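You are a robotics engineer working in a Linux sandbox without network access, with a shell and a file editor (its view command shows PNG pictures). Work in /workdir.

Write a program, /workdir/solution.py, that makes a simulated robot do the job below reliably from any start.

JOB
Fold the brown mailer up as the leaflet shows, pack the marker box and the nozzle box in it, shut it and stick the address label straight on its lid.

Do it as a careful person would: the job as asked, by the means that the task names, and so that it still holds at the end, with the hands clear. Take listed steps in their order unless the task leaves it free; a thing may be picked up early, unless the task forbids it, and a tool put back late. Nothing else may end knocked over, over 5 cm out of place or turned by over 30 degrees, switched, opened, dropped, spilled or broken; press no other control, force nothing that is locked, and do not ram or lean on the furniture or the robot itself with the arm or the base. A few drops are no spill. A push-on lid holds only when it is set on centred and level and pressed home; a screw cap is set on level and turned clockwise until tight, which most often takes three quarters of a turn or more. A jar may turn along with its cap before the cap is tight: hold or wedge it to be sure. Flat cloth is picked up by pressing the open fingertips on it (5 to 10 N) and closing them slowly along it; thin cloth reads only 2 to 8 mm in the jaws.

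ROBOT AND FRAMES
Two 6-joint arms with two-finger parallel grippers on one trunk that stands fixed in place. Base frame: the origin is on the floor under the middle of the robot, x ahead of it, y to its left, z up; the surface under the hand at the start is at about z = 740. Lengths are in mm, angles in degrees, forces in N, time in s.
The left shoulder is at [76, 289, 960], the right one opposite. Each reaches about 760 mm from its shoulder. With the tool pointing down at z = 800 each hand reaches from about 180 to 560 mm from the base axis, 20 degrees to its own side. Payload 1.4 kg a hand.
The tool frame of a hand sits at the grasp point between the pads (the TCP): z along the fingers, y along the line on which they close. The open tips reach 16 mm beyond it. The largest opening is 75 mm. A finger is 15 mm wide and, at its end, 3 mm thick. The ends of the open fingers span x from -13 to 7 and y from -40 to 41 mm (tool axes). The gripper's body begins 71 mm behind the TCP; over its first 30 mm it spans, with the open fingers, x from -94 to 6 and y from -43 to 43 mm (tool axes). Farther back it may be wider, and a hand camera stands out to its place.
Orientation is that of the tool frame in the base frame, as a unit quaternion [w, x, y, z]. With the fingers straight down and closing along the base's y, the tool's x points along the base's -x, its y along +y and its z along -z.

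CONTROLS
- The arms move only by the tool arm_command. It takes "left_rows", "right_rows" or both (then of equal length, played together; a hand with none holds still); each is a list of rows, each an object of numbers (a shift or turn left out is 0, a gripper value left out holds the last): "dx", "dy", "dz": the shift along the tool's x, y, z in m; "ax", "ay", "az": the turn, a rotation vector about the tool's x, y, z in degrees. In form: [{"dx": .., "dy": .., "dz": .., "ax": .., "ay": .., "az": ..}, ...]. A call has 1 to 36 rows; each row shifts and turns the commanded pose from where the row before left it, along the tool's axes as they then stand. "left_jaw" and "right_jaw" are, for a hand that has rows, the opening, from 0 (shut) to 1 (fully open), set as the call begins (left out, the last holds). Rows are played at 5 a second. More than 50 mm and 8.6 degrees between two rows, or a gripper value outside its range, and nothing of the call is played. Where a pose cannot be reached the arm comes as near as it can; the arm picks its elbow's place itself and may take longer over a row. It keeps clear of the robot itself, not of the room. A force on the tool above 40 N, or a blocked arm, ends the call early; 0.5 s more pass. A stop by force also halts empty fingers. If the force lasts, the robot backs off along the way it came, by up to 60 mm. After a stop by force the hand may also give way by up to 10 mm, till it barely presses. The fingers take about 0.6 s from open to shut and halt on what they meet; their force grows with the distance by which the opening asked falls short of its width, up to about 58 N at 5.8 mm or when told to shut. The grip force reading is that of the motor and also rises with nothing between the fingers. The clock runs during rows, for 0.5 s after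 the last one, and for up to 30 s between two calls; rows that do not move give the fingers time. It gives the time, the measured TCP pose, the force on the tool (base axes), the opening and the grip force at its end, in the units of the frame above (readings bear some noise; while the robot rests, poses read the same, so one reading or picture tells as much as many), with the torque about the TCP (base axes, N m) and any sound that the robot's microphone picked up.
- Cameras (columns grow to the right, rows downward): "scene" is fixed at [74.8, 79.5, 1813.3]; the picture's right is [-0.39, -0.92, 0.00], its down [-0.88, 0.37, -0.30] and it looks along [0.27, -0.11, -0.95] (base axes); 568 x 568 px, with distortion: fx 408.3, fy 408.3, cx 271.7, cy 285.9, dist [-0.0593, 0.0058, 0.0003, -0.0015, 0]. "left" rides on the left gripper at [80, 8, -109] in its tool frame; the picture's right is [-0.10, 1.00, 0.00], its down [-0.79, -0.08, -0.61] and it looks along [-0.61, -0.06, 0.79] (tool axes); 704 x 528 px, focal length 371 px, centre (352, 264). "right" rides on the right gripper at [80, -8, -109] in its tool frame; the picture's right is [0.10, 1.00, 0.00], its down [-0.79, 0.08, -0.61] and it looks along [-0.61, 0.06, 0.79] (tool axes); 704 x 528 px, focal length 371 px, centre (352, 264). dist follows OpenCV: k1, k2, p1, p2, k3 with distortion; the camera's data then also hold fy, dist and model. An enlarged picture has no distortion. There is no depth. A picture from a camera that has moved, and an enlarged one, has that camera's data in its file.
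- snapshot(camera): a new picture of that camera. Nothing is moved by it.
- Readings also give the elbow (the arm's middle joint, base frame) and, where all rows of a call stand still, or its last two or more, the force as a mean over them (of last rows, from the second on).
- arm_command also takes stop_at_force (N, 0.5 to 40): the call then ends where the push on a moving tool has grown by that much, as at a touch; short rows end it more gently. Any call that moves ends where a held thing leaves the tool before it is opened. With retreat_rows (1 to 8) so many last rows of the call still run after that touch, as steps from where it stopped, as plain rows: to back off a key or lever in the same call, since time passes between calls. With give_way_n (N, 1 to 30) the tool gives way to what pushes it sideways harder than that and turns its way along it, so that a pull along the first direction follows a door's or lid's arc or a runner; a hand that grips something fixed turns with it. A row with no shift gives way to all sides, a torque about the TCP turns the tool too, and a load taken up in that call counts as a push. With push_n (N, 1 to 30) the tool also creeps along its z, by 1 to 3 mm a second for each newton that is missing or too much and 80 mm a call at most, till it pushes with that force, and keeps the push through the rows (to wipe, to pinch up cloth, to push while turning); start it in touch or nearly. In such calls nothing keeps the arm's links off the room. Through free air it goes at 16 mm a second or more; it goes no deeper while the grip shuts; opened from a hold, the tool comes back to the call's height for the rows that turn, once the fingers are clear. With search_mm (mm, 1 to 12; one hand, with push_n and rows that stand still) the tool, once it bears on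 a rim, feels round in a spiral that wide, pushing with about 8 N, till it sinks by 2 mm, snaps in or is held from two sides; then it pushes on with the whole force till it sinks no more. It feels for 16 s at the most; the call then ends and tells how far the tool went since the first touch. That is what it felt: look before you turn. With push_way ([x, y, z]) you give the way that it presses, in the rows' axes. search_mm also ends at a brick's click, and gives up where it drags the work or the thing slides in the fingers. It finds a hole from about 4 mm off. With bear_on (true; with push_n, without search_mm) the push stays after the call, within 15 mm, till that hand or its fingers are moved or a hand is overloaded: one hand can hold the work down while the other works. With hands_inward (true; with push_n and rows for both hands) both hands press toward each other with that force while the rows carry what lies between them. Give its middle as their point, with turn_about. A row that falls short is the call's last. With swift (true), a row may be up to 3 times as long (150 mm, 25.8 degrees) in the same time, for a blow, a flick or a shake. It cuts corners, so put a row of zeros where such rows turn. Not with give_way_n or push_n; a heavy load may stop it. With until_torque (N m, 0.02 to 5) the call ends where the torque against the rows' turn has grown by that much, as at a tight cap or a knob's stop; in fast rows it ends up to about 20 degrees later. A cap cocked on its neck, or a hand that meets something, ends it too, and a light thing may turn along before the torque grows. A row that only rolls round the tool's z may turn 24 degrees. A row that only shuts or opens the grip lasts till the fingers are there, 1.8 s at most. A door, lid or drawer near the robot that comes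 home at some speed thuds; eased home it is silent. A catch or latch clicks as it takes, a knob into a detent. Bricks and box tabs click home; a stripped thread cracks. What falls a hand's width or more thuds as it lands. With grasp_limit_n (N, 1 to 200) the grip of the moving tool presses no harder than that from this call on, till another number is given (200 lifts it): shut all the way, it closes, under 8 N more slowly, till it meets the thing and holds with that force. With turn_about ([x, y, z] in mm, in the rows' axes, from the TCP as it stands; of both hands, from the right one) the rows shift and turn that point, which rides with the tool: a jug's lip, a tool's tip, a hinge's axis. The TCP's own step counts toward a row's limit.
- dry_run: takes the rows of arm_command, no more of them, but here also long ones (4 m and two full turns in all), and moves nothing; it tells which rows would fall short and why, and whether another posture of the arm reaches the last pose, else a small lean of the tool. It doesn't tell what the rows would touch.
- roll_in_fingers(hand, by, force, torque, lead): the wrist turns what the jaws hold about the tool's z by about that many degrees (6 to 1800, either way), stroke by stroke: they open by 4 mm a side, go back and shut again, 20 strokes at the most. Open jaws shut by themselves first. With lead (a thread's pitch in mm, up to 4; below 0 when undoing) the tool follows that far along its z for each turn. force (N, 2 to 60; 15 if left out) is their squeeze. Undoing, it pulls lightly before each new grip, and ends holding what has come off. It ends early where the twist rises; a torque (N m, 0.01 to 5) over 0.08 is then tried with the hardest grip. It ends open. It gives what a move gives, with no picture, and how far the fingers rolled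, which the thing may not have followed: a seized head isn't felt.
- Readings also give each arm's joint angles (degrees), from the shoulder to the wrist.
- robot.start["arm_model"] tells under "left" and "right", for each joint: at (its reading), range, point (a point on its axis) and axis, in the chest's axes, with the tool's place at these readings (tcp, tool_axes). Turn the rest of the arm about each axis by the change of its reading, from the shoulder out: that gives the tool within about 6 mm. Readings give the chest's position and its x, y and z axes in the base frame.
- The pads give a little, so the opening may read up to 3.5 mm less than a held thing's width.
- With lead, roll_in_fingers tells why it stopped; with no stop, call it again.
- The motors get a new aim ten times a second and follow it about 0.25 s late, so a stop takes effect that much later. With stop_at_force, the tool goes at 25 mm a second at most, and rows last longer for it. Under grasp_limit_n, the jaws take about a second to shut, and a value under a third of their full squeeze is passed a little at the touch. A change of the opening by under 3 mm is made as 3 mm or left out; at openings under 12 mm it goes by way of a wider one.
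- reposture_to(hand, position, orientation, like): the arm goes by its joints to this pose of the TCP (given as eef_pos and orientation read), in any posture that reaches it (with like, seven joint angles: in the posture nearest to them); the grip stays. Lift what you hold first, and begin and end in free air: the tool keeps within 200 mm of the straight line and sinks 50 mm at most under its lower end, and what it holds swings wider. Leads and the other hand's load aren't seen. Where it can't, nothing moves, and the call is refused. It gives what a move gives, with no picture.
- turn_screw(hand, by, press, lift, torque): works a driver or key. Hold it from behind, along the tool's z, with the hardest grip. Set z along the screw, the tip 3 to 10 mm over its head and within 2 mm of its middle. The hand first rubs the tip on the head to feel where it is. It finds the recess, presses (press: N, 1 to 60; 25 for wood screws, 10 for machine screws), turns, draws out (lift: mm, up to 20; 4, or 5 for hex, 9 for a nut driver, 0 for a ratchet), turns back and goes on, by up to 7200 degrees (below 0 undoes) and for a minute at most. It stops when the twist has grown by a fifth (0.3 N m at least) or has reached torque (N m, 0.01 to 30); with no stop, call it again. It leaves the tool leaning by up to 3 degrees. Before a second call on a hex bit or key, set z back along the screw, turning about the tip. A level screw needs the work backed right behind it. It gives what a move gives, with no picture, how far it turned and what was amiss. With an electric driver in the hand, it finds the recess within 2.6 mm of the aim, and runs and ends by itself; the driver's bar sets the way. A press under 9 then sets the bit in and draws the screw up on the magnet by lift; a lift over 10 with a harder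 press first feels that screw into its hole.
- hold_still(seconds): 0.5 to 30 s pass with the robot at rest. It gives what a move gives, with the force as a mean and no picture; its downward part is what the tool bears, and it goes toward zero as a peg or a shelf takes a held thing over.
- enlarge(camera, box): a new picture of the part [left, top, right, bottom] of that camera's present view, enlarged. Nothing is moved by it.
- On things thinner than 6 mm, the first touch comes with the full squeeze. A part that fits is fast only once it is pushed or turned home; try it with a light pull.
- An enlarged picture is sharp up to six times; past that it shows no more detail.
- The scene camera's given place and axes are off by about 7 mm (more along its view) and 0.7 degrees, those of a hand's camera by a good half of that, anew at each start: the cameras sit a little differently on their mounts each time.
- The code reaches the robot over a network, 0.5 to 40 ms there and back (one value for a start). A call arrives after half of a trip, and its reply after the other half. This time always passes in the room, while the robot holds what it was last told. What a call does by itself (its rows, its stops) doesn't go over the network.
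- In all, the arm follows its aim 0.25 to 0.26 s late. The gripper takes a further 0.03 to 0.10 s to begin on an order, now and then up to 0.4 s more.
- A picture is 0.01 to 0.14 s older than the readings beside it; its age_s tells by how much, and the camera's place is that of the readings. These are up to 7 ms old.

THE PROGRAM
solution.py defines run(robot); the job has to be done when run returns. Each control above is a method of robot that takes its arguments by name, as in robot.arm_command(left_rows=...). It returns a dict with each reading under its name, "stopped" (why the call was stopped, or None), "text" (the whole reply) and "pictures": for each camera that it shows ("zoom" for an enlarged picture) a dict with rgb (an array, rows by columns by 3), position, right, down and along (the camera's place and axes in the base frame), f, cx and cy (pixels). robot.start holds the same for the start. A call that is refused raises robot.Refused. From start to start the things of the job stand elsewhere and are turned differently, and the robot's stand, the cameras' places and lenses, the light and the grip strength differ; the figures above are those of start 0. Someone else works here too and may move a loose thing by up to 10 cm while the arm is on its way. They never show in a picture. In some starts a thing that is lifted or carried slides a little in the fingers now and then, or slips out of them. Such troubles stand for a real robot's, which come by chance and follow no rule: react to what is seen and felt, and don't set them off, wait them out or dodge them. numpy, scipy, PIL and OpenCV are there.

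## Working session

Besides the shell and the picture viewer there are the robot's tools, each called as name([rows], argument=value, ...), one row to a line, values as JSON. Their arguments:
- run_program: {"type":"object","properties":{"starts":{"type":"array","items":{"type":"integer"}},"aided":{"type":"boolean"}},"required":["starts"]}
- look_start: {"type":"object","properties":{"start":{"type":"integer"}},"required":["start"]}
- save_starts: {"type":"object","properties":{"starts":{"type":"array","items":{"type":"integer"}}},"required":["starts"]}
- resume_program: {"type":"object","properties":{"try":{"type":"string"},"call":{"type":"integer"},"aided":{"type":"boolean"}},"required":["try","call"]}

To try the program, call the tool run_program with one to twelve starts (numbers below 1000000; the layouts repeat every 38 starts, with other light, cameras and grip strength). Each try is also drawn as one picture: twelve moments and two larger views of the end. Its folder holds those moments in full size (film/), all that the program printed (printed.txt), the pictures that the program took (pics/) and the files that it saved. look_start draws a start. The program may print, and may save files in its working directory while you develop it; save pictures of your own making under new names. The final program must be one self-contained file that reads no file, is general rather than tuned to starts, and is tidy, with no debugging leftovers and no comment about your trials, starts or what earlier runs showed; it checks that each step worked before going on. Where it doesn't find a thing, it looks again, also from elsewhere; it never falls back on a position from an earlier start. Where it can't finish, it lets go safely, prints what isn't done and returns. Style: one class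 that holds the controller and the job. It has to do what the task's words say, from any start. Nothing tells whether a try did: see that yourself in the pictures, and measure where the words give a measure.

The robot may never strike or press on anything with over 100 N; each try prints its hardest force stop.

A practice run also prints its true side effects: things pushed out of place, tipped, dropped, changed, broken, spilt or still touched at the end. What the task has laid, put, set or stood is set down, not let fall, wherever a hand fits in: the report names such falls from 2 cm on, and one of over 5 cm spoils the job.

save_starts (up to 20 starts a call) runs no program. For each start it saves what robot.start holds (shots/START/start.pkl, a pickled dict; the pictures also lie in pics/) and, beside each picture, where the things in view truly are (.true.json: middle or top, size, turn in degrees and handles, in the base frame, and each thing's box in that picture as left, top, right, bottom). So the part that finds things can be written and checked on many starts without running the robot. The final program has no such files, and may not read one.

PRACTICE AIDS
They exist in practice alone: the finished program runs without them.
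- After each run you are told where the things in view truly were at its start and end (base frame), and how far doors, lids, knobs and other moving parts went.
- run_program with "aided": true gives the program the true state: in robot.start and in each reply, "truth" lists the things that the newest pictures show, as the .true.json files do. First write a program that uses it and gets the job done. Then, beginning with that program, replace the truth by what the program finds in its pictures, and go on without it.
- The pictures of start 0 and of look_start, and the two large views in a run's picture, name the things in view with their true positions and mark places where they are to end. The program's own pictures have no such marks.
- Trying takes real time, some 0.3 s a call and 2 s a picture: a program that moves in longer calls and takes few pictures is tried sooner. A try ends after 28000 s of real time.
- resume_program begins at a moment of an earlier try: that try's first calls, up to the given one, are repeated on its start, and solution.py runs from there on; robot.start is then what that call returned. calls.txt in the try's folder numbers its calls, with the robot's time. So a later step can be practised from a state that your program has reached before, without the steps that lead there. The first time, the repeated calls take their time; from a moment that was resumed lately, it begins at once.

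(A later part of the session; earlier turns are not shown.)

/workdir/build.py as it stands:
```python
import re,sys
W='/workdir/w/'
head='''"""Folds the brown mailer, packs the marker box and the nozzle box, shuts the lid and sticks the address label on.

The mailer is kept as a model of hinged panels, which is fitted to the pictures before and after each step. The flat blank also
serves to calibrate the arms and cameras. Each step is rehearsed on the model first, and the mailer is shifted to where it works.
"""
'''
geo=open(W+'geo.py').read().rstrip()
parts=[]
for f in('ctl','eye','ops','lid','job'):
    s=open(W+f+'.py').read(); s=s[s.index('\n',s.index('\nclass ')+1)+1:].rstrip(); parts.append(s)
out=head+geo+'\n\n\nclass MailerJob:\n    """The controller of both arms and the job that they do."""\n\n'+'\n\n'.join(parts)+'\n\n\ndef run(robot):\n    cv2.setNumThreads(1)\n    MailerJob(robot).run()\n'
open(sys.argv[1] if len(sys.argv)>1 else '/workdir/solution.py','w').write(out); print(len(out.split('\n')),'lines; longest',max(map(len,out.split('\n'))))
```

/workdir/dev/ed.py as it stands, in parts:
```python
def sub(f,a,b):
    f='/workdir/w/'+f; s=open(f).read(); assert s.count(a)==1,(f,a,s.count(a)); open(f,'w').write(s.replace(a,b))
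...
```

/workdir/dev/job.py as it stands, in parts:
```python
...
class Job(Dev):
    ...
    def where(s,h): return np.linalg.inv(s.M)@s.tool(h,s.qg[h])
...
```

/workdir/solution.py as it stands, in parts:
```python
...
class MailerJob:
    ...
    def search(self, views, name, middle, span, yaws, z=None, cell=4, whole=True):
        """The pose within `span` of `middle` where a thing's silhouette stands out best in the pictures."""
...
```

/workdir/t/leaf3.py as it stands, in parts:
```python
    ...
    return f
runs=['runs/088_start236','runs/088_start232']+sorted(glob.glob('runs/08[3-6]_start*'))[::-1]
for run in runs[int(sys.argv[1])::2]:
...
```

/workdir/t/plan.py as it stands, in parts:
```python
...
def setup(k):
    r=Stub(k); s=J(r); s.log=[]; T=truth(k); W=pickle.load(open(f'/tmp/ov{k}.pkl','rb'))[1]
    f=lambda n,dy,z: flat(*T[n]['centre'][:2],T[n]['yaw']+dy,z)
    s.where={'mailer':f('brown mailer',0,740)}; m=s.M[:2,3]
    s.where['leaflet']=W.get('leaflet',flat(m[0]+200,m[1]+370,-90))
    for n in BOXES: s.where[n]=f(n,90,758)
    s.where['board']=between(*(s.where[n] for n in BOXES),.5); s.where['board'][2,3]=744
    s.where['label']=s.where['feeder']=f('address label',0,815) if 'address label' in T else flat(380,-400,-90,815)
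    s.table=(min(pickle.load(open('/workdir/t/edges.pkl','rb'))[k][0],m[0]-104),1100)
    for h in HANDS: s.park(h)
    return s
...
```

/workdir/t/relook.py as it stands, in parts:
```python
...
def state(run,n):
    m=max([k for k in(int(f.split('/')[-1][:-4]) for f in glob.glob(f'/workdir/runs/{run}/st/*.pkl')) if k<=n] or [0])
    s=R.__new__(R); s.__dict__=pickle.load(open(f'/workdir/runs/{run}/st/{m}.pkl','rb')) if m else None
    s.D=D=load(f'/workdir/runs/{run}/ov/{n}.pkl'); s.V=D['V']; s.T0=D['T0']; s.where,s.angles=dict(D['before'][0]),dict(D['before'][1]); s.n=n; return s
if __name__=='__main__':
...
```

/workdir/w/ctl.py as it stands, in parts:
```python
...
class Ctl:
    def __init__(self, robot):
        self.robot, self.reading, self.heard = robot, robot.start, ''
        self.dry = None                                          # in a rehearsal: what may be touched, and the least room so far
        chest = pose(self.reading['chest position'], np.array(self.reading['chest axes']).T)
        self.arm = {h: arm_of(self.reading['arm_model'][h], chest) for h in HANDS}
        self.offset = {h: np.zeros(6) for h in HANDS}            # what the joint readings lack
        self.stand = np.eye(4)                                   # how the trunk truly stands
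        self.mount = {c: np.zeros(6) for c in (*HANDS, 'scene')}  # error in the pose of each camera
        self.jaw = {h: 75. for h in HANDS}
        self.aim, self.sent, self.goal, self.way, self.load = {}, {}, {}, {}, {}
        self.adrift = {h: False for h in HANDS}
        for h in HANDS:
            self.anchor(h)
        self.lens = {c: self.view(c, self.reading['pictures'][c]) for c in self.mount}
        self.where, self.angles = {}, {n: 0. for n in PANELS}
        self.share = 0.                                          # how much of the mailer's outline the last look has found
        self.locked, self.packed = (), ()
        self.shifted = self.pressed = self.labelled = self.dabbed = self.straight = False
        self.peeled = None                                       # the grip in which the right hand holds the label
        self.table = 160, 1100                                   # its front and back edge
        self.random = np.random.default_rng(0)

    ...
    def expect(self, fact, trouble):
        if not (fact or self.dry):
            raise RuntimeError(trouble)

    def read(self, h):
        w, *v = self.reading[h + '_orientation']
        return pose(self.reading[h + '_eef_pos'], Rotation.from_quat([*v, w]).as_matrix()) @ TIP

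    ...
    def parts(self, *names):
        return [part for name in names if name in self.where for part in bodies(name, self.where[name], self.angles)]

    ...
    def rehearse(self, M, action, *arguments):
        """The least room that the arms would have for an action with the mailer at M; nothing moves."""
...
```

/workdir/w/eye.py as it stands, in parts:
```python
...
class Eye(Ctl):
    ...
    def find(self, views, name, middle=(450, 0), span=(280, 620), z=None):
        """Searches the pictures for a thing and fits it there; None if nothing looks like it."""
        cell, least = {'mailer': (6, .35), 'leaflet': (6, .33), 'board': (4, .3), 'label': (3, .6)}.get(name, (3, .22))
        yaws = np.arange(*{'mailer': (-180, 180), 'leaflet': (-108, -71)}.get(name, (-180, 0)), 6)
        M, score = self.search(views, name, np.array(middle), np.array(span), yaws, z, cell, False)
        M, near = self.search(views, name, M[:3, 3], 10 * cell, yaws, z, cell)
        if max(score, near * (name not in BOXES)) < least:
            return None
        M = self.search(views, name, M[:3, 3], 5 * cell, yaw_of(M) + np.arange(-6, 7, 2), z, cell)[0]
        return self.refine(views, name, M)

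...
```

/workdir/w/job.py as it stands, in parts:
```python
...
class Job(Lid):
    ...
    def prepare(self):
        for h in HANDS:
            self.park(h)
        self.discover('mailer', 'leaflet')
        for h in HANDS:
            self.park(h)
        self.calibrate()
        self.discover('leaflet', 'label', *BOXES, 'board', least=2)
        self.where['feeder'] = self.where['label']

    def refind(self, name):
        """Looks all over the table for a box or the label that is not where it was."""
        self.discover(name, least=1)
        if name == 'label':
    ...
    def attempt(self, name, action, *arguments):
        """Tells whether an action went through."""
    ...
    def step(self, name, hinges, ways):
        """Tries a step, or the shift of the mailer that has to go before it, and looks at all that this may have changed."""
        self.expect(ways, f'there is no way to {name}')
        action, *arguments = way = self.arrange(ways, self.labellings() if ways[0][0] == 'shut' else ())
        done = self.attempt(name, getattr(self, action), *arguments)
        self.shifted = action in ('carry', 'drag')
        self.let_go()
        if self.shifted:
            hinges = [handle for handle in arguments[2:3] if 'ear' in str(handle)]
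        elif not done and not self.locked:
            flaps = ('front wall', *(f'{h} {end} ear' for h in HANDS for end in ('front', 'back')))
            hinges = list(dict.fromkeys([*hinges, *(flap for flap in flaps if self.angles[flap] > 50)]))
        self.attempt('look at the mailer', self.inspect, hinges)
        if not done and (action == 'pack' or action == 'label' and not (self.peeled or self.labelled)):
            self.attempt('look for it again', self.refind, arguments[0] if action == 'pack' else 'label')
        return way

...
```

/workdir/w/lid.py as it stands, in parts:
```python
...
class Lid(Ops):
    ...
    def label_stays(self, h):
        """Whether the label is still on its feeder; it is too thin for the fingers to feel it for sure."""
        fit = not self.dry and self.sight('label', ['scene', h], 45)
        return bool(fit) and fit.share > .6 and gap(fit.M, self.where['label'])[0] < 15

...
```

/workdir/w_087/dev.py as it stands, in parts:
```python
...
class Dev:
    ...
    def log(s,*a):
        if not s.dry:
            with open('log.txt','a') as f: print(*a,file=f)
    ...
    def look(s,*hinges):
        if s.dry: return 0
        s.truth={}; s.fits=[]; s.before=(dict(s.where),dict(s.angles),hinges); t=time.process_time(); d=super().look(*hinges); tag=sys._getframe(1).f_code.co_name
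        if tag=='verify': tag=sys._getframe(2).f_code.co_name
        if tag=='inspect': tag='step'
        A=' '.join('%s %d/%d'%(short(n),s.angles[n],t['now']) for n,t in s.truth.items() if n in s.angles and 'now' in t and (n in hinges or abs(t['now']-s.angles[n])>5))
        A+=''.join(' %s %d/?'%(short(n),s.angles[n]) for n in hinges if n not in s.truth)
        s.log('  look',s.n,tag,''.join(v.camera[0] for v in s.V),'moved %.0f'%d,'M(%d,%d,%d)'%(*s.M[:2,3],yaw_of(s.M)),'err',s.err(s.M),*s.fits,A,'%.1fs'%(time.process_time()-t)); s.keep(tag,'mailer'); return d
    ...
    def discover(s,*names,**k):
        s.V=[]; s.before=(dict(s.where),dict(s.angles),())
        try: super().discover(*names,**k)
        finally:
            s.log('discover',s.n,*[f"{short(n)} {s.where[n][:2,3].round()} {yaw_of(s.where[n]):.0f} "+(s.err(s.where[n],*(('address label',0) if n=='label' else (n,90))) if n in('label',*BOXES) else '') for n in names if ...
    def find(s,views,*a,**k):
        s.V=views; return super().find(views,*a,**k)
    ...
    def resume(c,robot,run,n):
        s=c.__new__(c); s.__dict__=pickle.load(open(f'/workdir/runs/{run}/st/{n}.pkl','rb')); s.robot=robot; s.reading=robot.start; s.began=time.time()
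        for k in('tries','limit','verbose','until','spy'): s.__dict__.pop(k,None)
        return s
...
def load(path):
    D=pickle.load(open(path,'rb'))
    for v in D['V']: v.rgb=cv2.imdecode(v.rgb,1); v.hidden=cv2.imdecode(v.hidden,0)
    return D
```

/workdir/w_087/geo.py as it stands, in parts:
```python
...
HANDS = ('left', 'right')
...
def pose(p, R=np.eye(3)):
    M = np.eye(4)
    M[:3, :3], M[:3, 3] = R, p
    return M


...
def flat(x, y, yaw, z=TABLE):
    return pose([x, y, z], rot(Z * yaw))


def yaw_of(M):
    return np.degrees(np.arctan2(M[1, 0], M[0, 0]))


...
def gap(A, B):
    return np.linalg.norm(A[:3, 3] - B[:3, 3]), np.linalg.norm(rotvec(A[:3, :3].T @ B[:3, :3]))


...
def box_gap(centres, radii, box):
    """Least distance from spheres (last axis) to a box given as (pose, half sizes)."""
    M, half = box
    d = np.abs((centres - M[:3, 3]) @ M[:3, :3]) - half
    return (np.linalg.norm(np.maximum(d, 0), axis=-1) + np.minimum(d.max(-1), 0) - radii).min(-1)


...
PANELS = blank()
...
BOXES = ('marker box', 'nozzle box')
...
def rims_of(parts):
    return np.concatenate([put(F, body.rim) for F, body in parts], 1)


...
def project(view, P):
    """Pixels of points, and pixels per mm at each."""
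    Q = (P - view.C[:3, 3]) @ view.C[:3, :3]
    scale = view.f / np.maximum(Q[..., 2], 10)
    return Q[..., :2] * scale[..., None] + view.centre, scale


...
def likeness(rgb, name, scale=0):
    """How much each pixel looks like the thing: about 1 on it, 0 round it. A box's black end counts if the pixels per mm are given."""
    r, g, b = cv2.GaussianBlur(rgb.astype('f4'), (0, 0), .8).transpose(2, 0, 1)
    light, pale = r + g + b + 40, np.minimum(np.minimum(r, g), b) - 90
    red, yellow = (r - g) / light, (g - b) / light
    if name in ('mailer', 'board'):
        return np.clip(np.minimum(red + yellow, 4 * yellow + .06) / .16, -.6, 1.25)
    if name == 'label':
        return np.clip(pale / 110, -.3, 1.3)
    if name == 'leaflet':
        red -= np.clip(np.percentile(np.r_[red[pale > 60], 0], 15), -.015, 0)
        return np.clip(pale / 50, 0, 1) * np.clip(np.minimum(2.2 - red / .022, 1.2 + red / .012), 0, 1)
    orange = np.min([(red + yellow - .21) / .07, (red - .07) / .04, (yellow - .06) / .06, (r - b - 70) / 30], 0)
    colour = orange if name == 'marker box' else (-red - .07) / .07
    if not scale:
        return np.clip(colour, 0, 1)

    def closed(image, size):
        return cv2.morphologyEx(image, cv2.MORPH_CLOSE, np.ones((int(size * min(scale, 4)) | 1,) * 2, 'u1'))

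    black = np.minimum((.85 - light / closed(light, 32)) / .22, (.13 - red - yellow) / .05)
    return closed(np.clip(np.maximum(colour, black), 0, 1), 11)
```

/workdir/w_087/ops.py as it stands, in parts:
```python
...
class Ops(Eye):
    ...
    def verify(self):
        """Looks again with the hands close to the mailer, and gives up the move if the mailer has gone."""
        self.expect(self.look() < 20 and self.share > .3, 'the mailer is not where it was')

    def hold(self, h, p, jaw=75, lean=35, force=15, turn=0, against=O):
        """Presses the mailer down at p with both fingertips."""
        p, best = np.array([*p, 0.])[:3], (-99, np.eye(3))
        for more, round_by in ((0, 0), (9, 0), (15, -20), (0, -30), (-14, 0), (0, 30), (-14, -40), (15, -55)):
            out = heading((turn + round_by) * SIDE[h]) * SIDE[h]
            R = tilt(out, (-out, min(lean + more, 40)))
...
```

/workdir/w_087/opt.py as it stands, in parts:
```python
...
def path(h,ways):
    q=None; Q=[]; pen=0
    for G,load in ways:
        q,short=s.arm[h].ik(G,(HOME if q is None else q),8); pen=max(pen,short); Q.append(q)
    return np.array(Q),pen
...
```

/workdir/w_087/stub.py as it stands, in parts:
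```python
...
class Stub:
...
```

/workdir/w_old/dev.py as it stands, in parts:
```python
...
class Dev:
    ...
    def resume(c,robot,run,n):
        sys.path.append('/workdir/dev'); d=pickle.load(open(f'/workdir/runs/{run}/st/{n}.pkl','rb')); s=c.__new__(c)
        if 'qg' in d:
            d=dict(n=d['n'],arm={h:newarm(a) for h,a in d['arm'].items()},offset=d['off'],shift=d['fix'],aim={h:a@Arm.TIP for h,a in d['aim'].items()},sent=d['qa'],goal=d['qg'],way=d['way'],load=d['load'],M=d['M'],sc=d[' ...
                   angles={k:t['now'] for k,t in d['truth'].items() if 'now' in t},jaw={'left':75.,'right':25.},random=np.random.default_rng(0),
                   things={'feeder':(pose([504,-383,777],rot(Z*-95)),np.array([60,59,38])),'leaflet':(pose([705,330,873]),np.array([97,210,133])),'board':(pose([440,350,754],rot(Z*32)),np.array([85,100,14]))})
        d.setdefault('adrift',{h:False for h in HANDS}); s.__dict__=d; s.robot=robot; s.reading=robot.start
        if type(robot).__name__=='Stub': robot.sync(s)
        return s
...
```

View /tmp/a.png

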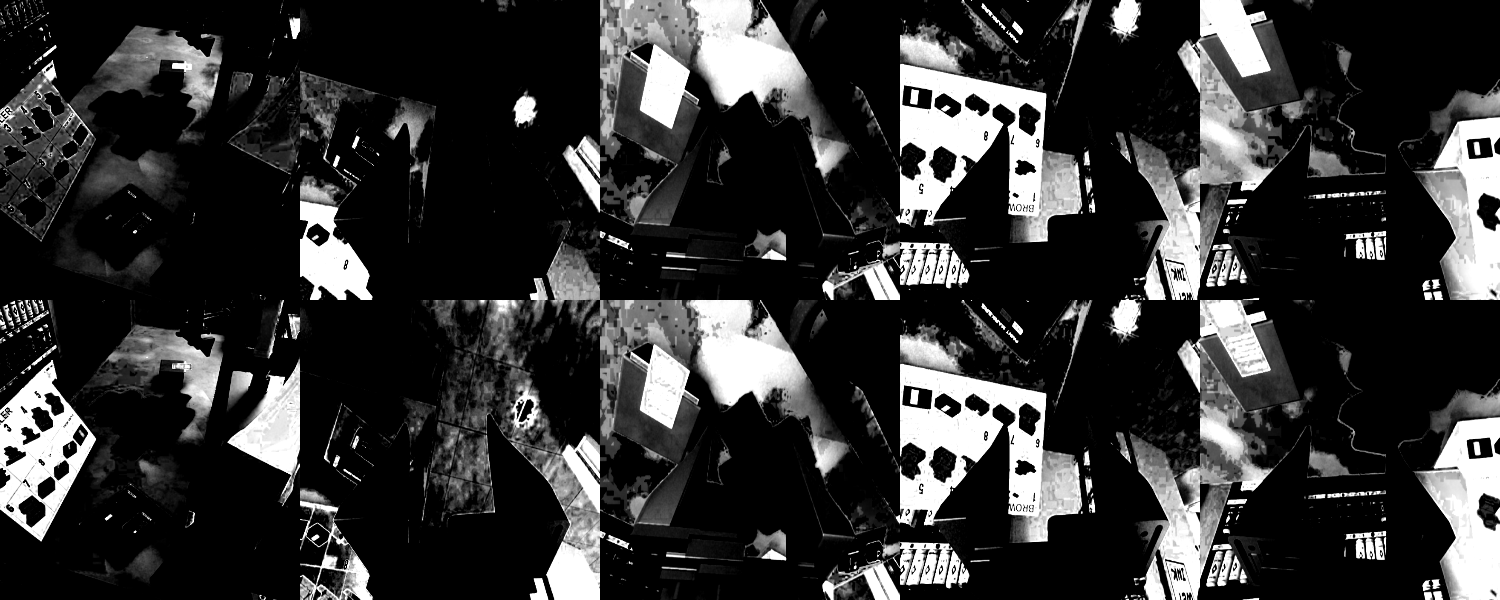

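```bash
cd /workdir; cat > /tmp/e2.py <<'E'
import sys; sys.path.insert(0,'/workdir/dev')
from ed import *
sub('geo.py',"        red -= np.clip(np.percentile(np.r_[red[pale > 60], 0], 15), -.015, 0)\n","        red -= np.clip(np.percentile(np.r_[red[pale > 60], 0], (15, 3)), (-.015, 0), (0, .025)).sum()  # the camera's colour cast\n")
sub('job.py',"""        self.discover('leaflet', 'label', *BOXES, 'board', least=2)
        self.where['feeder'] = self.where['label']
""","""        self.discover('leaflet', 'label', *BOXES, 'board', least=2)
        self.where['feeder'] = self.where['label']
        rim = rims_of(self.parts('mailer'))[1]
        while min(box_gap(rim, 0, (F @ body.centre, body.half)) for F, body in self.parts('leaflet')) < 0:
            self.where['leaflet'] = pose(10 * X) @ self.where['leaflet']  # it cannot stand on the blank
""")
sub('ops.py','''        """Looks again with the hands close to the mailer, and gives up the move if the mailer has gone."""
        self.expect(self.look() < 20 and self.share > .3, 'the mailer is not where it was')
''','''        """Looks again with the hands close to the mailer, and gives up the move if the mailer has gone.
        After a false alarm, which a hand that hides most of the mailer can cause, the last clear view counts."""
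        before = self.M
        if self.look() >= 20 or self.share <= .3:
            self.alarmed = not self.misled
            self.expect(self.misled, 'the mailer is not where it was')
            self.where['mailer'] = before
''')
sub('ctl.py',"        self.locked, self.packed = (), ()\n","        self.alarmed = self.misled = False                       # the mailer seems to have gone; last time it only seemed so\n        self.locked, self.packed = (), ()\n")
sub('job.py',"        done = self.attempt(name, getattr(self, action), *arguments)\n","        before, self.alarmed = self.M, False\n        done = self.attempt(name, getattr(self, action), *arguments)\n")
sub('job.py',"        self.attempt('look at the mailer', self.inspect, hinges)\n","        self.attempt('look at the mailer', self.inspect, hinges)\n        self.misled = self.alarmed and max(gap(before, self.M)) < 6\n")
E
python /tmp/e2.py
cat > t/leaf4.py <<'E'
import sys,glob,json,re; sys.path.insert(0,'/workdir/t')
from plan import *
cv2.setNumThreads(1)
s=Job.__new__(Job); s.angles={n:0. for n in PANELS}
def show(f): return f and (f.M[:2,3].round(),round(yaw_of(f.M)),round(f.share,2))
for run,n in(('088_start236',58),('088_start232',55),('088_start236',8),('088_start232',5)):
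    D=load(f'runs/{run}/ov/{n}.pkl'); print(run,n,show(s.find(D['V'],'leaflet',(620,0),(240,620))),n>9 and show(s.find(D['V'],'label',(450,-390),(280,240))),flush=True)
S=Job.resume.__func__ if hasattr(Job,'resume') else None
j=Job(Stub(8)); j.__dict__.update(pickle.load(open('runs/088_start236/st/108.pkl','rb')))
j.park=j.discover=j.calibrate=lambda *a,**k:None; j.prepare(); print(j.where['leaflet'][:2,3])
D=load('runs/088_start236/ov/58.pkl'); j.views=lambda *a,**k:D['V']; print('stays',j.label_stays('right'))
j.where['label']=j.where['label']@pose([150,0,0]); print('stays',j.label_stays('right'))
j.look=lambda:30
try: j.verify()
except RuntimeError as e: print(e,j.alarmed)
j.misled=True; j.verify(); print(j.alarmed)
t=setup(4); t.locked=HANDS; t.angles={n:90. for n in PANELS}; t.angles['bottom']=0; t.packed=BOXES
for n in BOXES: del t.where[n]
t.where['mailer']=flat(400,-100,-87); t.share=1; print(t.rehearse(t.M,'label',-1,55,20)); t.step('stick',['lid'],[('label',-1,55,20)]); print(t.log,t.labelled,t.misled)
E
cat > t/leaf5.py <<'E'
import sys,glob,json,re; sys.path.insert(0,'/workdir/w')
from job import *
from dev import *
cv2.setNumThreads(1)
s=Job.__new__(Job); s.angles={n:0. for n in PANELS}
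for run in sorted(glob.glob('runs/08[3-6]_start*'))[::-1]:
    L=open(run+'/log.txt').read(); ns=re.findall(r'^discover (\d+) l \[ *(-?\d+)\. +(-?\d+)\.\] \S+ +l \[ *(-?\d+)\. +(-?\d+)',L,re.M)
    if not ns: continue
    D=load(f'{run}/ov/{ns[0][0]}.pkl'); o=np.array(ns[0][1:],float)
    M,sc=s.search(D['V'],'leaflet',np.array((620,0)),np.array((240,620)),np.arange(-108,-71,6),None,6,False)
    N,sl=s.search(D['V'],'label',np.array((450,-390)),np.array((280,240)),np.arange(-180,0,30),None,3,False)
    print(run[5:],(M[:2,3]-o[:2]).round(),round(sc,2),(N[:2,3]-o[2:]).round(),round(sl,2),flush=True)
E
export OPENBLAS_NUM_THREADS=1
timeout 30 python t/leaf4.py > /tmp/l0.txt 2>&1 & timeout 18 python t/leaf5.py > /tmp/l1.txt 2>&1; wait; cat /tmp/l0.txt /tmp/l1.txt; python build.py; python -c "import solution; print(solution.run)"; python -m pyflakes solution.py 2>&1 | head; diff solution_087.py solution.py
```

```text
088_start236 58 (array([576., 222.]), -87, np.float64(0.79)) (array([ 367., -488.]), -81, np.float64(0.99))
088_start232 55 (array([502., 480.]), -81, np.float64(0.52)) None
088_start236 8 (array([533., 257.]), -108, np.float64(0.12)) False
088_start232 5 (array([515., 322.]), -83, np.float64(0.61)) False
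[601.9  65.7]
stays True
stays False
the mailer is not where it was True
False
3.705980560509891
['l'] True False
086_start204 [-1. 13.] 0.67 [0. 1.] 0.77
086_start202 [ -7. -18.] 0.5 [-3.  1.] 0.87
086_start201 [11. 93.] 0.43 [ 0. -1.] 0.84
086_start197 [-10.  48.] 0.5 [ 2. -2.] 1.03
086_start195 [-15.   7.] 0.49 [ 1. -1.] 1.0
086_start193 [-12.  67.] 0.64 [ 2. -1.] 1.14
086_start187 [-11.  14.] 0.55 [ 3. -2.] 1.02
086_start184 [-11.  -4.] 0.68 [3. 1.] 0.71
086_start179 [-6. 53.] 0.61 [-2. -2.] 1.02
086_start176 [-7. 56.] 0.51 [ 1. -1.] 1.08
086_start171 [-5. 52.] 0.5 [-2. -1.] 0.97
086_start169 [-8. 25.] 0.52 [-2. -3.] 0.83
085_start166 [-11.  14.] 0.57 [-1.  0.] 0.91
085_start151 [22. 76.] 0.48 [ 3. -1.] 0.98
085_start148 [11. 44.] 0.55 [0. 0.] 1.05
085_start147 [-19.  -6.] 0.6 [ 0. -1.] 1.04
085_start144 [-9. 26.] 0.63 [-1. -1.] 0.92
085_start143 [-14.  16.] 0.6 [-1. -3.] 0.95
085_start142 [-8. 77.] 0.54 [-1.  1.] 0.91
085_start141 [-12.  19.] 0.54 [-3. -4.] 0.91
1787 lines; longest 179
<function run at 0x7f026ecc5a80>
python3.13: No module named pyflakes
303c303
<         red -= np.clip(np.percentile(np.r_[red[pale > 60], 0], 15), -.015, 0)
---
>         red -= np.clip(np.percentile(np.r_[red[pale > 60], 0], (15, 3)), (-.015, 0), (0, .025)).sum()  # the camera's colour cast
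335a336
>         self.alarmed = self.misled = False                       # the mailer seems to have gone; last time it only seemed so
391c392
<     def solve(self, h, G, q=None):
---
>     def solve(self, h, G, q=None, within=3):
395c396
<             if short < 3:
---
>             if short < within:
551c552
<                 q = self.solve(h, between(A, B, i / n), q)
---
>                 q = self.solve(h, between(A, B, i / n), q, 3 if self.dry else 7)
797c798
<                 near = {'mailer': ((400, -40), (210, 350)), 'leaflet': ((620, 0), (240, 620)),
---
>                 near = {'mailer': ((400, -40), (210, 350)), 'leaflet': ((620, 0), (240, 620)), 'label': ((450, -390), (280, 240)),
838c839
<             fit = moved if moved.share > fit.share + .1 else fit
---
>             fit = moved if moved.share > fit.share + .1 and moved.met > fit.met else fit
956,957c957,963
<         """Looks again with the hands close to the mailer, and gives up the move if the mailer has gone."""
<         self.expect(self.look() < 20 and self.share > .3, 'the mailer is not where it was')
---
>         """Looks again with the hands close to the mailer, and gives up the move if the mailer has gone.
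>         After a false alarm, which a hand that hides most of the mailer can cause, the last clear view counts."""
>         before = self.M
>         if self.look() >= 20 or self.share <= .3:
>             self.alarmed = not self.misled
>             self.expect(self.misled, 'the mailer is not where it was')
>             self.where['mailer'] = before
1491c1497
<         self.pinch(h, 'label', 6, 0)
---
>         self.grip(h, 0, 6)
1493c1499
<         self.expect(self.reading[h + '_width'] > 0, 'the label has slipped out')
---
>         self.expect(self.reading[h + '_width'] > 0 or not self.label_stays(h), f'the {h} hand missed the label')
1495a1502,1506
>     def label_stays(self, h):
>         """Whether the label is still on its feeder; it is too thin for the fingers to feel it for sure."""
>         fit = not self.dry and self.sight('label', ['scene', h], 45)
>         return bool(fit) and fit.share > .6 and gap(fit.M, self.where['label'])[0] < 15
> 
1683a1695,1697
>         rim = rims_of(self.parts('mailer'))[1]
>         while min(box_gap(rim, 0, (F @ body.centre, body.half)) for F, body in self.parts('leaflet')) < 0:
>             self.where['leaflet'] = pose(10 * X) @ self.where['leaflet']  # it cannot stand on the blank
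1737a1752
>         before, self.alarmed = self.M, False
1746a1762
>         self.misled = self.alarmed and max(gap(before, self.M)) < 6
```

```bash
cd /workdir; python - <<'E'
import sys; sys.path.insert(0,'/workdir/dev')
from ed import *
sub('eye.py',"'label': (3, .6)}","'label': (3, .4)}")
E
cat > t/leaf6.py <<'E'
import sys,glob,json,re; sys.path.insert(0,'/workdir/w')
from job import *
from dev import *
cv2.setNumThreads(1)
s=Job.__new__(Job); s.angles={n:0. for n in PANELS}
D=load('runs/088_start232/ov/55.pkl'); V=D['V']
for vs in (V,V[:1],V[2:3],V[4:]):
    N,sl=s.search(vs,'label',np.array((450,-390)),np.array((280,240)),np.arange(-180,0,6),None,3,False); print(N[:2,3],yaw_of(N),sl)
f=s.find(V,'label',(450,-390),(280,240)); print(f and (f.M[:2,3],yaw_of(f.M),f.share))
print([project(v,np.array([358,-413,815.]))[0].round() for v in V],[v.rgb.shape for v in V])
E
OPENBLAS_NUM_THREADS=1 timeout 20 python t/leaf6.py; python build.py; python -c "import solution"
```

```text
[ 363. -414.] -59.99999999999999 0.5880998356637771
[ 441. -357.] -144.0 0.7020041701985624
[ 363. -417.] -59.99999999999999 0.99124041577268
[ 363. -414.] -59.99999999999999 0.8520025721465169
(array([ 363. , -414.9]), np.float64(-59.52995271262875), np.float64(0.6118980169971672))
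[array([381., 126.]), array([-56., 502.]), array([293., 191.]), array([-83., 376.]), array([170.,  60.])] [(568, 568, 3), (528, 704, 3), (528, 704, 3), (528, 704, 3), (528, 704, 3)]
1787 lines; longest 179
```

run_program(starts=[247,249,251,253,255,257,259,261,263,264])

```text
start 247: the program ran to its end; ended at 1322 s after 776 calls; force stops 0; side effects: none; picture: runs/089_start247/film.png
truly, at the start (base frame, mm): brown mailer middle [425.0, -7.0, 741.0], turned -122.0 degrees; marker box middle [412.0, 367.0, 758.0], turned 103.0 degrees; brown mailer inside top [428.0, -9.0, 743.0], turned -122.0 degrees; nozzle box middle [392.0, 449.0, 758.0], turned 103.0 degrees; address label middle [483.0, -347.0, 815.0], turned -116.0 degrees; brown mailer left front ear middle [411.0, 137.0, 741.0], turned to -0.0 degrees (shut 90.0, open 0.0); label feeder middle [519.0, -365.0, 777.0], turned -116.0 degrees; brown mailer front wall middle [349.0, 40.0, 741.0], turned to 0.0 degrees (shut 90.0, open 0.0); brown mailer right inner wall middle [320.0, -174.0, 741.0], turned to 0.0 degrees (shut 90.0, open 0.0); brown mailer left outer wall middle [491.0, 100.0, 741.0], turned to -0.0 degrees (shut 90.0, open 0.0); brown mailer left wall top middle [510.0, 130.0, 741.0], turned to 0.0 degrees (shut 90.0, open 0.0); brown mailer right front ear middle [290.0, -58.0, 741.0], turned to -0.0 degrees (shut 90.0, open 0.0); brown mailer right wall top middle [339.0, -144.0, 741.0], turned to 0.0 degrees (shut 90.0, open 0.0); brown mailer left inner wall middle [529.0, 160.0, 741.0], turned to 0.0 degrees (shut 90.0, open 0.0); web order board middle [412.0, 410.0, 744.0], turned 103.0 degrees; brown mailer right back ear middle [438.0, -151.0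, 741.0], turned to 0.0 degrees (shut 90.0, open 0.0)
truly, at the end (base frame, mm): brown mailer middle [372.0, 40.0, 741.0], turned -85.0 degrees; address label middle [372.0, 17.0, 806.0], turned -85.0 degrees; web order board middle [412.0, 410.0, 744.0], turned 103.0 degrees; label feeder middle [519.0, -365.0, 777.0], turned -116.0 degrees; brown mailer left wall top middle [363.0, 130.0, 806.0], turned to 91.4 degrees (shut 90.0, open 0.0); brown mailer left outer wall middle [363.0, 133.0, 774.0], turned to 89.6 degrees (shut 90.0, open 0.0); brown mailer left front ear middle [332.0, 127.0, 773.0], turned to 89.5 degrees (shut 90.0, open 0.0); brown mailer left inner wall middle [364.0, 126.0, 774.0], turned to 88.0 degrees (shut 90.0, open 0.0); brown mailer left lid wing middle [365.0, 122.0, 780.0], turned to 89.5 degrees (shut 90.0, open 0.0); brown mailer right wall top middle [380.0, -50.0, 806.0], turned to 92.7 degrees (shut 90.0, open 0.0); brown mailer right front ear middle [349.0, -52.0, 773.0], turned to 89.5 degrees (shut 90.0, open 0.0); brown mailer right outer wall middle [381.0, -53.0, 774.0], turned to 89.6 degrees (shut 90.0, open 0.0); brown mailer lid middle [372.0, 40.0, 804.0], turned to 91.3 degrees (shut 90.0, open 0.0); brown mailer right inner wall middle [380.0, -46.0, 774.0], turned to 86.7 degrees (shut 90.0, open 0.0); brown mailer right lid wing middle [381.0, -41.0, 780.0], turned to 90.2 degrees (shut 90.0, open 0.0); brown mailer front wall middle [315.0, 35.0, 774.0], turned to 89.3 degrees (shut 90.0, open 0.0)
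truly, parts that move: brown mailer left front ear turns from 90 (shut) to 0 (open) degrees: -0 at the start, -3.6 to 149.4 on the way, 89.5 at the end; brown mailer front wall turns from 90 (shut) to 0 (open) degrees: 0 at the start, 0 to 136.5 on the way, 89.3 at the end; brown mailer right inner wall turns from 90 (shut) to 0 (open) degrees: 0 at the start, 0 to 97.3 on the way, 86.7 at the end; brown mailer left outer wall turns from 90 (shut) to 0 (open) degrees: -0 at the start, -1.9 to 90.4 on the way, 89.6 at the end; brown mailer left wall top turns from 90 (shut) to 0 (open) degrees: 0 at the start, -0.7 to 94.1 on the way, 91.4 at the end; brown mailer right front ear turns from 90 (shut) to 0 (open) degrees: -0 at the start, -3.6 to 149.7 on the way, 89.5 at the end; brown mailer right wall top turns from 90 (shut) to 0 (open) degrees: 0 at the start, -0.8 to 98.2 on the way, 92.7 at the end; brown mailer left inner wall turns from 90 (shut) to 0 (open) degrees: 0 at the start, 0 to 111.3 on the way, 88 at the end
The mailer is folded, packed, shut and labelled.

start 249: the program ran to its end; ended at 1119 s after 689 calls; force stops 1, the hardest at 40 N; side effects: none; picture: runs/089_start249/film.png
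truly, at the start (base frame, mm): brown mailer middle [368.0, -92.0, 741.0], turned -80.0 degrees; marker box middle [506.0, 294.0, 758.0], turned -123.0 degrees; brown mailer inside top [372.0, -91.0, 743.0], turned -80.0 degrees; nozzle box middle [460.0, 223.0, 758.0], turned -123.0 degrees; address label middle [481.0, -483.0, 815.0], turned -56.0 degrees; brown mailer right front ear middle [302.0, -221.0, 741.0], turned to -0.0 degrees (shut 90.0, open 0.0); brown mailer right outer wall middle [391.0, -216.0, 741.0], turned to -0.0 degrees (shut 90.0, open 0.0); brown mailer right wall top middle [397.0, -251.0, 741.0], turned to 0.0 degrees (shut 90.0, open 0.0); brown mailer right inner wall middle [403.0, -286.0, 741.0], turned to 0.0 degrees (shut 90.0, open 0.0); brown mailer front wall middle [281.0, -108.0, 741.0], turned to -0.0 degrees (shut 90.0, open 0.0); brown mailer right back ear middle [475.0, -189.0, 741.0], turned to 0.0 degrees (shut 90.0, open 0.0); brown mailer back wall middle [456.0, -76.0, 741.0], turned to -0.0 degrees (shut 90.0, open 0.0); brown mailer left front ear middle [261.0, 5.0, 741.0], turned to -0.0 degrees (shut 90.0, open 0.0); brown mailer right lid wing middle [561.0, -165.0, 741.0], turned to 0.0 degrees (shut 90.0, open 0.0); brown mailer left outer wall middle [345.0, 32.0, 741.0], turned to -0.0 degrees (shut 90.0, open 0.0); brown mailer lid middle [541.0, -60.0, 741.0], turned to -0.0 degrees (shut 90.0, open 0.0)
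truly, at the end (base frame, mm): brown mailer middle [403.0, 12.0, 741.0], turned -90.0 degrees; marker box middle [506.0, 294.0, 758.0], turned -123.0 degrees; brown mailer inside top [407.0, 12.0, 743.0], turned -90.0 degrees; nozzle box middle [460.0, 223.0, 758.0], turned -123.0 degrees; address label middle [481.0, -483.0, 815.0], turned -56.0 degrees; label feeder middle [515.0, -460.0, 777.0], turned -56.0 degrees; web order board middle [475.0, 264.0, 744.0], turned -123.0 degrees; brown mailer right lid wing middle [461.0, -94.0, 862.0], turned to 0.5 degrees (shut 90.0, open 0.0); brown mailer left lid wing middle [460.0, 118.0, 862.0], turned to 0.3 degrees (shut 90.0, open 0.0); brown mailer left wall top middle [403.0, 102.0, 807.0], turned to 86.4 degrees (shut 90.0, open 0.0); brown mailer right wall top middle [404.0, -78.0, 806.0], turned to 93.0 degrees (shut 90.0, open 0.0); brown mailer left outer wall middle [403.0, 106.0, 774.0], turned to 89.6 degrees (shut 90.0, open 0.0); brown mailer right outer wall middle [404.0, -82.0, 774.0], turned to 89.6 degrees (shut 90.0, open 0.0); brown mailer left inner wall middle [403.0, 98.0, 775.0], turned to 92.9 degrees (shut 90.0, open 0.0); brown mailer right inner wall middle [404.0, -74.0, 774.0], turned to 86.4 degrees (shut 90.0, open 0.0); brown mailer tuck flap middle [461.0, 12.0, 945.0], turned to 0.1 degrees (shut 90.0, open 0.0)
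truly, parts that move: brown mailer right front ear turns from 90 (shut) to 0 (open) degrees: -0 at the start, -3.8 to 149.5 on the way, 89.5 at the end; brown mailer right outer wall turns from 90 (shut) to 0 (open) degrees: -0 at the start, -1.3 to 90.4 on the way, 89.6 at the end; brown mailer right wall top turns from 90 (shut) to 0 (open) degrees: 0 at the start, -0.8 to 98.1 on the way, 93 at the end; brown mailer right inner wall turns from 90 (shut) to 0 (open) degrees: 0 at the start, -0.1 to 102.1 on the way, 86.4 at the end; brown mailer front wall turns from 90 (shut) to 0 (open) degrees: -0 at the start, -0 to 136.6 on the way, 89.6 at the end; brown mailer right back ear turns from 90 (shut) to 0 (open) degrees: 0 at the start, -0.1 to 150 on the way, 89.5 at the end; brown mailer back wall turns from 90 (shut) to 0 (open) degrees: -0 at the start, -0.6 to 89.6 on the way, 89.6 at the end; brown mailer left front ear turns from 90 (shut) to 0 (open) degrees: -0 at the start, -3.8 to 150.1 on the way, 89.5 at the end
Trouble while trying to lock the second side wall: the right arm was stopped: stopped in row 1 (right hand): the force on the tool passed its limit at 40 N (the readings are from after the stop); the commanded pose is now the measured one.
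Trouble while trying to lock the second side wall: the right wall has slipped off the finger.
Trouble while trying to lock the second side wall: the right wall has slipped off the finger.
Trouble while trying to lock the second side wall: the right wall has slipped off the finger.
Trouble while trying to lock the second side wall: the right wall has slipped off the finger.
Trouble while trying to lock the second side wall: the right wall has slipped off the finger.
Trouble while trying to finish the job: six tries to lock the second side wall have failed.
Not done: lock the second side wall, pack the marker box, pack the nozzle box, fold the right wing, fold the left wing, crease the tuck flap, shut the lid, stick the label on, press the label down.

start 251: the program ran to its end; ended at 1230 s after 730 calls; force stops 0; side effects: none; picture: runs/089_start251/film.png
truly, at the start (base frame, mm): brown mailer middle [365.0, 56.0, 741.0], turned -93.0 degrees; marker box middle [427.0, 455.0, 758.0], turned -65.0 degrees; brown mailer inside top [369.0, 56.0, 743.0], turned -93.0 degrees; nozzle box middle [463.0, 379.0, 758.0], turned -65.0 degrees; address label middle [530.0, -334.0, 815.0], turned -99.0 degrees; brown mailer left inner wall middle [377.0, 253.0, 741.0], turned to 0.0 degrees (shut 90.0, open 0.0); brown mailer left wall top middle [375.0, 218.0, 741.0], turned to 0.0 degrees (shut 90.0, open 0.0); brown mailer left outer wall middle [373.0, 182.0, 741.0], turned to -0.0 degrees (shut 90.0, open 0.0); brown mailer right front ear middle [271.0, -53.0, 741.0], turned to -0.0 degrees (shut 90.0, open 0.0); web order board middle [436.0, 413.0, 744.0], turned -65.0 degrees; brown mailer left front ear middle [285.0, 176.0,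 741.0], turned to -0.0 degrees (shut 90.0, open 0.0); brown mailer left back ear middle [460.0, 166.0, 741.0], turned to 0.0 degrees (shut 90.0, open 0.0); brown mailer right outer wall middle [358.0, -70.0, 741.0], turned to -0.0 degrees (shut 90.0, open 0.0); brown mailer front wall middle [277.0, 62.0, 741.0], turned to -0.0 degrees (shut 90.0, open 0.0); brown mailer right wall top middle [355.0, -105.0, 741.0], turned to 0.0 degrees (shut 90.0, open 0.0); brown mailer right inner wall middle [353.0, -140.0, 741.0], turned to 0.0 degrees (shut 90.0, open 0.0)
truly, at the end (base frame, mm): address label middle [384.0, -46.0, 806.0], turned -96.0 degrees; web order board middle [436.0, 413.0, 744.0], turned -65.0 degrees; brown mailer left wall top middle [388.0, 69.0, 806.0], turned to 92.0 degrees (shut 90.0, open 0.0); brown mailer right wall top middle [370.0, -110.0, 806.0], turned to 92.9 degrees (shut 90.0, open 0.0); label feeder middle [570.0, -341.0, 777.0], turned -99.0 degrees; brown mailer right front ear middle [339.0, -107.0, 773.0], turned to 89.5 degrees (shut 90.0, open 0.0); brown mailer left outer wall middle [388.0, 73.0, 774.0], turned to 89.6 degrees (shut 90.0, open 0.0); brown mailer right outer wall middle [370.0, -113.0, 774.0], turned to 89.6 degrees (shut 90.0, open 0.0); brown mailer left inner wall middle [388.0, 66.0, 774.0], turned to 87.3 degrees (shut 90.0, open 0.0); brown mailer right inner wall middle [371.0, -106.0, 774.0], turned to 86.4 degrees (shut 90.0, open 0.0); brown mailer left lid wing middle [388.0, 61.0, 780.0], turned to 90.3 degrees (shut 90.0, open 0.0); brown mailer right lid wing middle [372.0, -102.0, 780.0], turned to 89.1 degrees (shut 90.0, open 0.0); web order leaflet middle [731.0, 358.0, 873.0], turned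 -86.0 degrees; brown mailer lid middle [380.0, -20.0, 804.0], turned to 91.4 degrees (shut 90.0, open 0.0); brown mailer front wall middle [323.0, -15.0, 774.0], turned to 89.4 degrees (shut 90.0, open 0.0); brown mailer tuck flap middle [326.0, -15.0, 773.0], turned to 88.2 degrees (shut 90.0, open 0.0)
truly, parts that move: brown mailer left inner wall turns from 90 (shut) to 0 (open) degrees: 0 at the start, 0 to 110.7 on the way, 87.3 at the end; brown mailer left wall top turns from 90 (shut) to 0 (open) degrees: 0 at the start, -0.6 to 94.1 on the way, 92 at the end; brown mailer left outer wall turns from 90 (shut) to 0 (open) degrees: -0 at the start, -1.6 to 90.4 on the way, 89.6 at the end; brown mailer right front ear turns from 90 (shut) to 0 (open) degrees: -0 at the start, -9.2 to 149.8 on the way, 89.5 at the end; brown mailer left front ear turns from 90 (shut) to 0 (open) degrees: -0 at the start, -9.2 to 149.8 on the way, 89.5 at the end; brown mailer left back ear turns from 90 (shut) to 0 (open) degrees: 0 at the start, 0 to 147.3 on the way, 89.5 at the end; brown mailer right outer wall turns from 90 (shut) to 0 (open) degrees: -0 at the start, -2.5 to 90.4 on the way, 89.6 at the end; brown mailer front wall turns from 90 (shut) to 0 (open) degrees: -0 at the start, -0 to 139.4 on the way, 89.4 at the end
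The mailer is folded, packed, shut and labelled.

start 253: the program ran to its end; ended at 1370 s after 749 calls; force stops 1, the hardest at 40 N; side effects: none; picture: runs/089_start253/film.png
truly, at the start (base frame, mm): brown mailer middle [470.0, 5.0, 741.0], turned -96.0 degrees; marker box middle [653.0, 351.0, 758.0], turned -166.0 degrees; brown mailer inside top [474.0, 5.0, 743.0], turned -96.0 degrees; nozzle box middle [571.0, 330.0, 758.0], turned -166.0 degrees; address label middle [632.0, -367.0, 815.0], turned -123.0 degrees; brown mailer right front ear middle [370.0, -100.0, 741.0], turned to -0.0 degrees (shut 90.0, open 0.0); brown mailer front wall middle [381.0, 14.0, 741.0], turned to -0.0 degrees (shut 90.0, open 0.0); brown mailer right outer wall middle [456.0, -120.0, 741.0], turned to -0.0 degrees (shut 90.0, open 0.0); brown mailer right wall top middle [453.0, -156.0, 741.0], turned to 0.0 degrees (shut 90.0, open 0.0); brown mailer right inner wall middle [449.0, -191.0, 741.0], turned to 0.0 degrees (shut 90.0, open 0.0); brown mailer left front ear middle [394.0, 128.0, 741.0], turned to -0.0 degrees (shut 90.0, open 0.0); brown mailer right back ear middle [545.0, -119.0, 741.0], turned to 0.0 degrees (shut 90.0, open 0.0); brown mailer left outer wall middle [483.0, 130.0, 741.0], turned to -0.0 degrees (shut 90.0, open 0.0); brown mailer back wall middle [558.0, -4.0, 741.0], turned to -0.0 degrees (shut 90.0, open 0.0); brown mailer left wall top middle [486.0, 166.0, 741.0], turned to 0.0 degrees (shut 90.0, open 0.0); brown mailer left back ear middle [569.0, 110.0, 741.0], turned to 0.0 degrees (shut 90.0, open 0.0)
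truly, at the end (base frame, mm): brown mailer middle [410.0, 66.0, 741.0], turned -84.0 degrees; address label middle [419.0, 40.0, 806.0], turned -84.0 degrees; brown mailer left wall top middle [400.0, 155.0, 806.0], turned to 93.3 degrees (shut 90.0, open 0.0); brown mailer left front ear middle [369.0, 152.0, 773.0], turned to 89.5 degrees (shut 90.0, open 0.0); brown mailer left outer wall middle [400.0, 159.0, 774.0], turned to 89.6 degrees (shut 90.0, open 0.0); brown mailer left inner wall middle [401.0, 151.0, 774.0], turned to 86.1 degrees (shut 90.0, open 0.0); brown mailer left lid wing middle [402.0, 147.0, 780.0], turned to 91.0 degrees (shut 90.0, open 0.0); brown mailer lid middle [410.0, 66.0, 804.0], turned to 91.2 degrees (shut 90.0, open 0.0); label feeder middle [666.0, -389.0, 777.0], turned -123.0 degrees; brown mailer front wall middle [353.0, 59.0, 774.0], turned to 89.3 degrees (shut 90.0, open 0.0); brown mailer tuck flap middle [356.0, 60.0, 773.0], turned to 88.4 degrees (shut 90.0, open 0.0); web order board middle [610.0, 350.0, 744.0], turned -166.0 degrees; brown mailer right wall top middle [420.0, -24.0, 806.0], turned to 92.1 degrees (shut 90.0, open 0.0); brown mailer right front ear middle [388.0, -27.0, 773.0], turned to 89.5 degrees (shut 90.0, open 0.0); brown mailer right outer wall middle [420.0, -27.0, 774.0], turned to 89.6 degrees (shut 90.0, open 0.0); brown mailer right inner wall middle [419.0, -20.0, 774.0], turned to 87.2 degrees (shut 90.0, open 0.0)
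truly, parts that move: brown mailer right front ear turns from 90 (shut) to 0 (open) degrees: -0 at the start, -6.2 to 149.7 on the way, 89.5 at the end; brown mailer front wall turns from 90 (shut) to 0 (open) degrees: -0 at the start, -0 to 138 on the way, 89.3 at the end; brown mailer right outer wall turns from 90 (shut) to 0 (open) degrees: -0 at the start, -1.1 to 90.4 on the way, 89.6 at the end; brown mailer right wall top turns from 90 (shut) to 0 (open) degrees: 0 at the start, -0.7 to 94.6 on the way, 92.1 at the end; brown mailer right inner wall turns from 90 (shut) to 0 (open) degrees: 0 at the start, 0 to 112.6 on the way, 87.2 at the end; brown mailer left front ear turns from 90 (shut) to 0 (open) degrees: -0 at the start, -6.2 to 150 on the way, 89.5 at the end; brown mailer right back ear turns from 90 (shut) to 0 (open) degrees: 0 at the start, 0 to 147 on the way, 89.5 at the end; brown mailer left outer wall turns from 90 (shut) to 0 (open) degrees: -0 at the start, -1.4 to 90.4 on the way, 89.6 at the end
Trouble while trying to raise the back wall: the mailer is not where it was.
Trouble while trying to pack the marker box: the marker box does not lie in the middle of the mailer.
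The mailer is folded, packed, shut and labelled.

start 255: the program ran to its end; ended at 1312 s after 735 calls; force stops 0; side effects: none; picture: runs/089_start255/film.png
truly, at the start (base frame, mm): brown mailer middle [443.0, -13.0, 741.0], turned -119.0 degrees; marker box middle [489.0, 385.0, 758.0], turned 118.0 degrees; brown mailer inside top [446.0, -15.0, 743.0], turned -119.0 degrees; nozzle box middle [451.0, 459.0, 758.0], turned 118.0 degrees; address label middle [561.0, -268.0, 815.0], turned -129.0 degrees; brown mailer right front ear middle [310.0, -70.0, 741.0], turned to -0.0 degrees (shut 90.0, open 0.0); brown mailer right outer wall middle [381.0, -123.0, 741.0], turned to -0.0 degrees (shut 90.0, open 0.0); brown mailer right wall top middle [364.0, -154.0, 741.0], turned to 0.0 degrees (shut 90.0, open 0.0); brown mailer right inner wall middle [346.0, -185.0, 741.0], turned to 0.0 degrees (shut 90.0, open 0.0); brown mailer front wall middle [365.0, 30.0, 741.0], turned to 0.0 degrees (shut 90.0, open 0.0); brown mailer right back ear middle [463.0, -156.0, 741.0], turned to 0.0 degrees (shut 90.0, open 0.0); brown mailer back wall middle [521.0, -57.0, 741.0], turned to -0.0 degrees (shut 90.0, open 0.0); brown mailer left front ear middle [423.0, 130.0, 741.0], turned to -0.0 degrees (shut 90.0, open 0.0); brown mailer right lid wing middle [545.0, -192.0, 741.0], turned to 0.0 degrees (shut 90.0, open 0.0); brown mailer left outer wall middle [504.0, 97.0, 741.0], turned to -0.0 degrees (shut 90.0, open 0.0); brown mailer left wall top middle [522.0, 128.0, 741.0], turned to 0.0 degrees (shut 90.0, open 0.0)
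truly, at the end (base frame, mm): address label middle [374.0, -39.0, 806.0], turned -96.0 degrees; web order board middle [479.0, 426.0, 744.0], turned 118.0 degrees; brown mailer right wall top middle [364.0, -102.0, 806.0], turned to 92.4 degrees (shut 90.0, open 0.0); brown mailer left wall top middle [383.0, 77.0, 806.0], turned to 91.2 degrees (shut 90.0, open 0.0); brown mailer right outer wall middle [364.0, -106.0, 774.0], turned to 89.6 degrees (shut 90.0, open 0.0); brown mailer left front ear middle [351.0, 80.0, 773.0], turned to 89.5 degrees (shut 90.0, open 0.0); brown mailer left outer wall middle [383.0, 80.0, 774.0], turned to 89.6 degrees (shut 90.0, open 0.0); brown mailer right inner wall middle [365.0, -99.0, 774.0], turned to 86.9 degrees (shut 90.0, open 0.0); brown mailer right lid wing middle [366.0, -94.0, 780.0], turned to 90.0 degrees (shut 90.0, open 0.0); brown mailer left inner wall middle [383.0, 73.0, 774.0], turned to 88.2 degrees (shut 90.0, open 0.0); brown mailer left lid wing middle [383.0, 69.0, 780.0], turned to 90.5 degrees (shut 90.0, open 0.0); label feeder middle [592.0, -293.0, 777.0], turned -129.0 degrees; brown mailer lid middle [374.0, -13.0, 804.0], turned to 91.3 degrees (shut 90.0, open 0.0); brown mailer front wall middle [317.0, -7.0, 774.0], turned to 89.3 degrees (shut 90.0, open 0.0); brown mailer tuck flap middle [320.0, -7.0, 773.0], turned to 88.3 degrees (shut 90.0, open 0.0)
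truly, parts that move: brown mailer right front ear turns from 90 (shut) to 0 (open) degrees: -0 at the start, -6.5 to 149.5 on the way, 89.5 at the end; brown mailer right outer wall turns from 90 (shut) to 0 (open) degrees: -0 at the start, -1.1 to 90.4 on the way, 89.6 at the end; brown mailer right wall top turns from 90 (shut) to 0 (open) degrees: 0 at the start, -0.7 to 98.5 on the way, 92.4 at the end; brown mailer right inner wall turns from 90 (shut) to 0 (open) degrees: 0 at the start, 0 to 110.6 on the way, 86.9 at the end; brown mailer front wall turns from 90 (shut) to 0 (open) degrees: 0 at the start, 0 to 138.1 on the way, 89.3 at the end; brown mailer right back ear turns from 90 (shut) to 0 (open) degrees: 0 at the start, 0 to 149.3 on the way, 89.5 at the end; brown mailer back wall turns from 90 (shut) to 0 (open) degrees: -0 at the start, -0.3 to 91.2 on the way, 91.1 at the end; brown mailer left front ear turns from 90 (shut) to 0 (open) degrees: -0 at the start, -6.5 to 149.5 on the way, 89.5 at the end
Trouble while trying to fold the left wing: the right arm was stopped: out of reach.
The mailer is folded, packed, shut and labelled.

start 257: the program ran to its end; ended at 1442 s after 766 calls; force stops 1, the hardest at 40 N; side effects: none; picture: runs/089_start257/film.png
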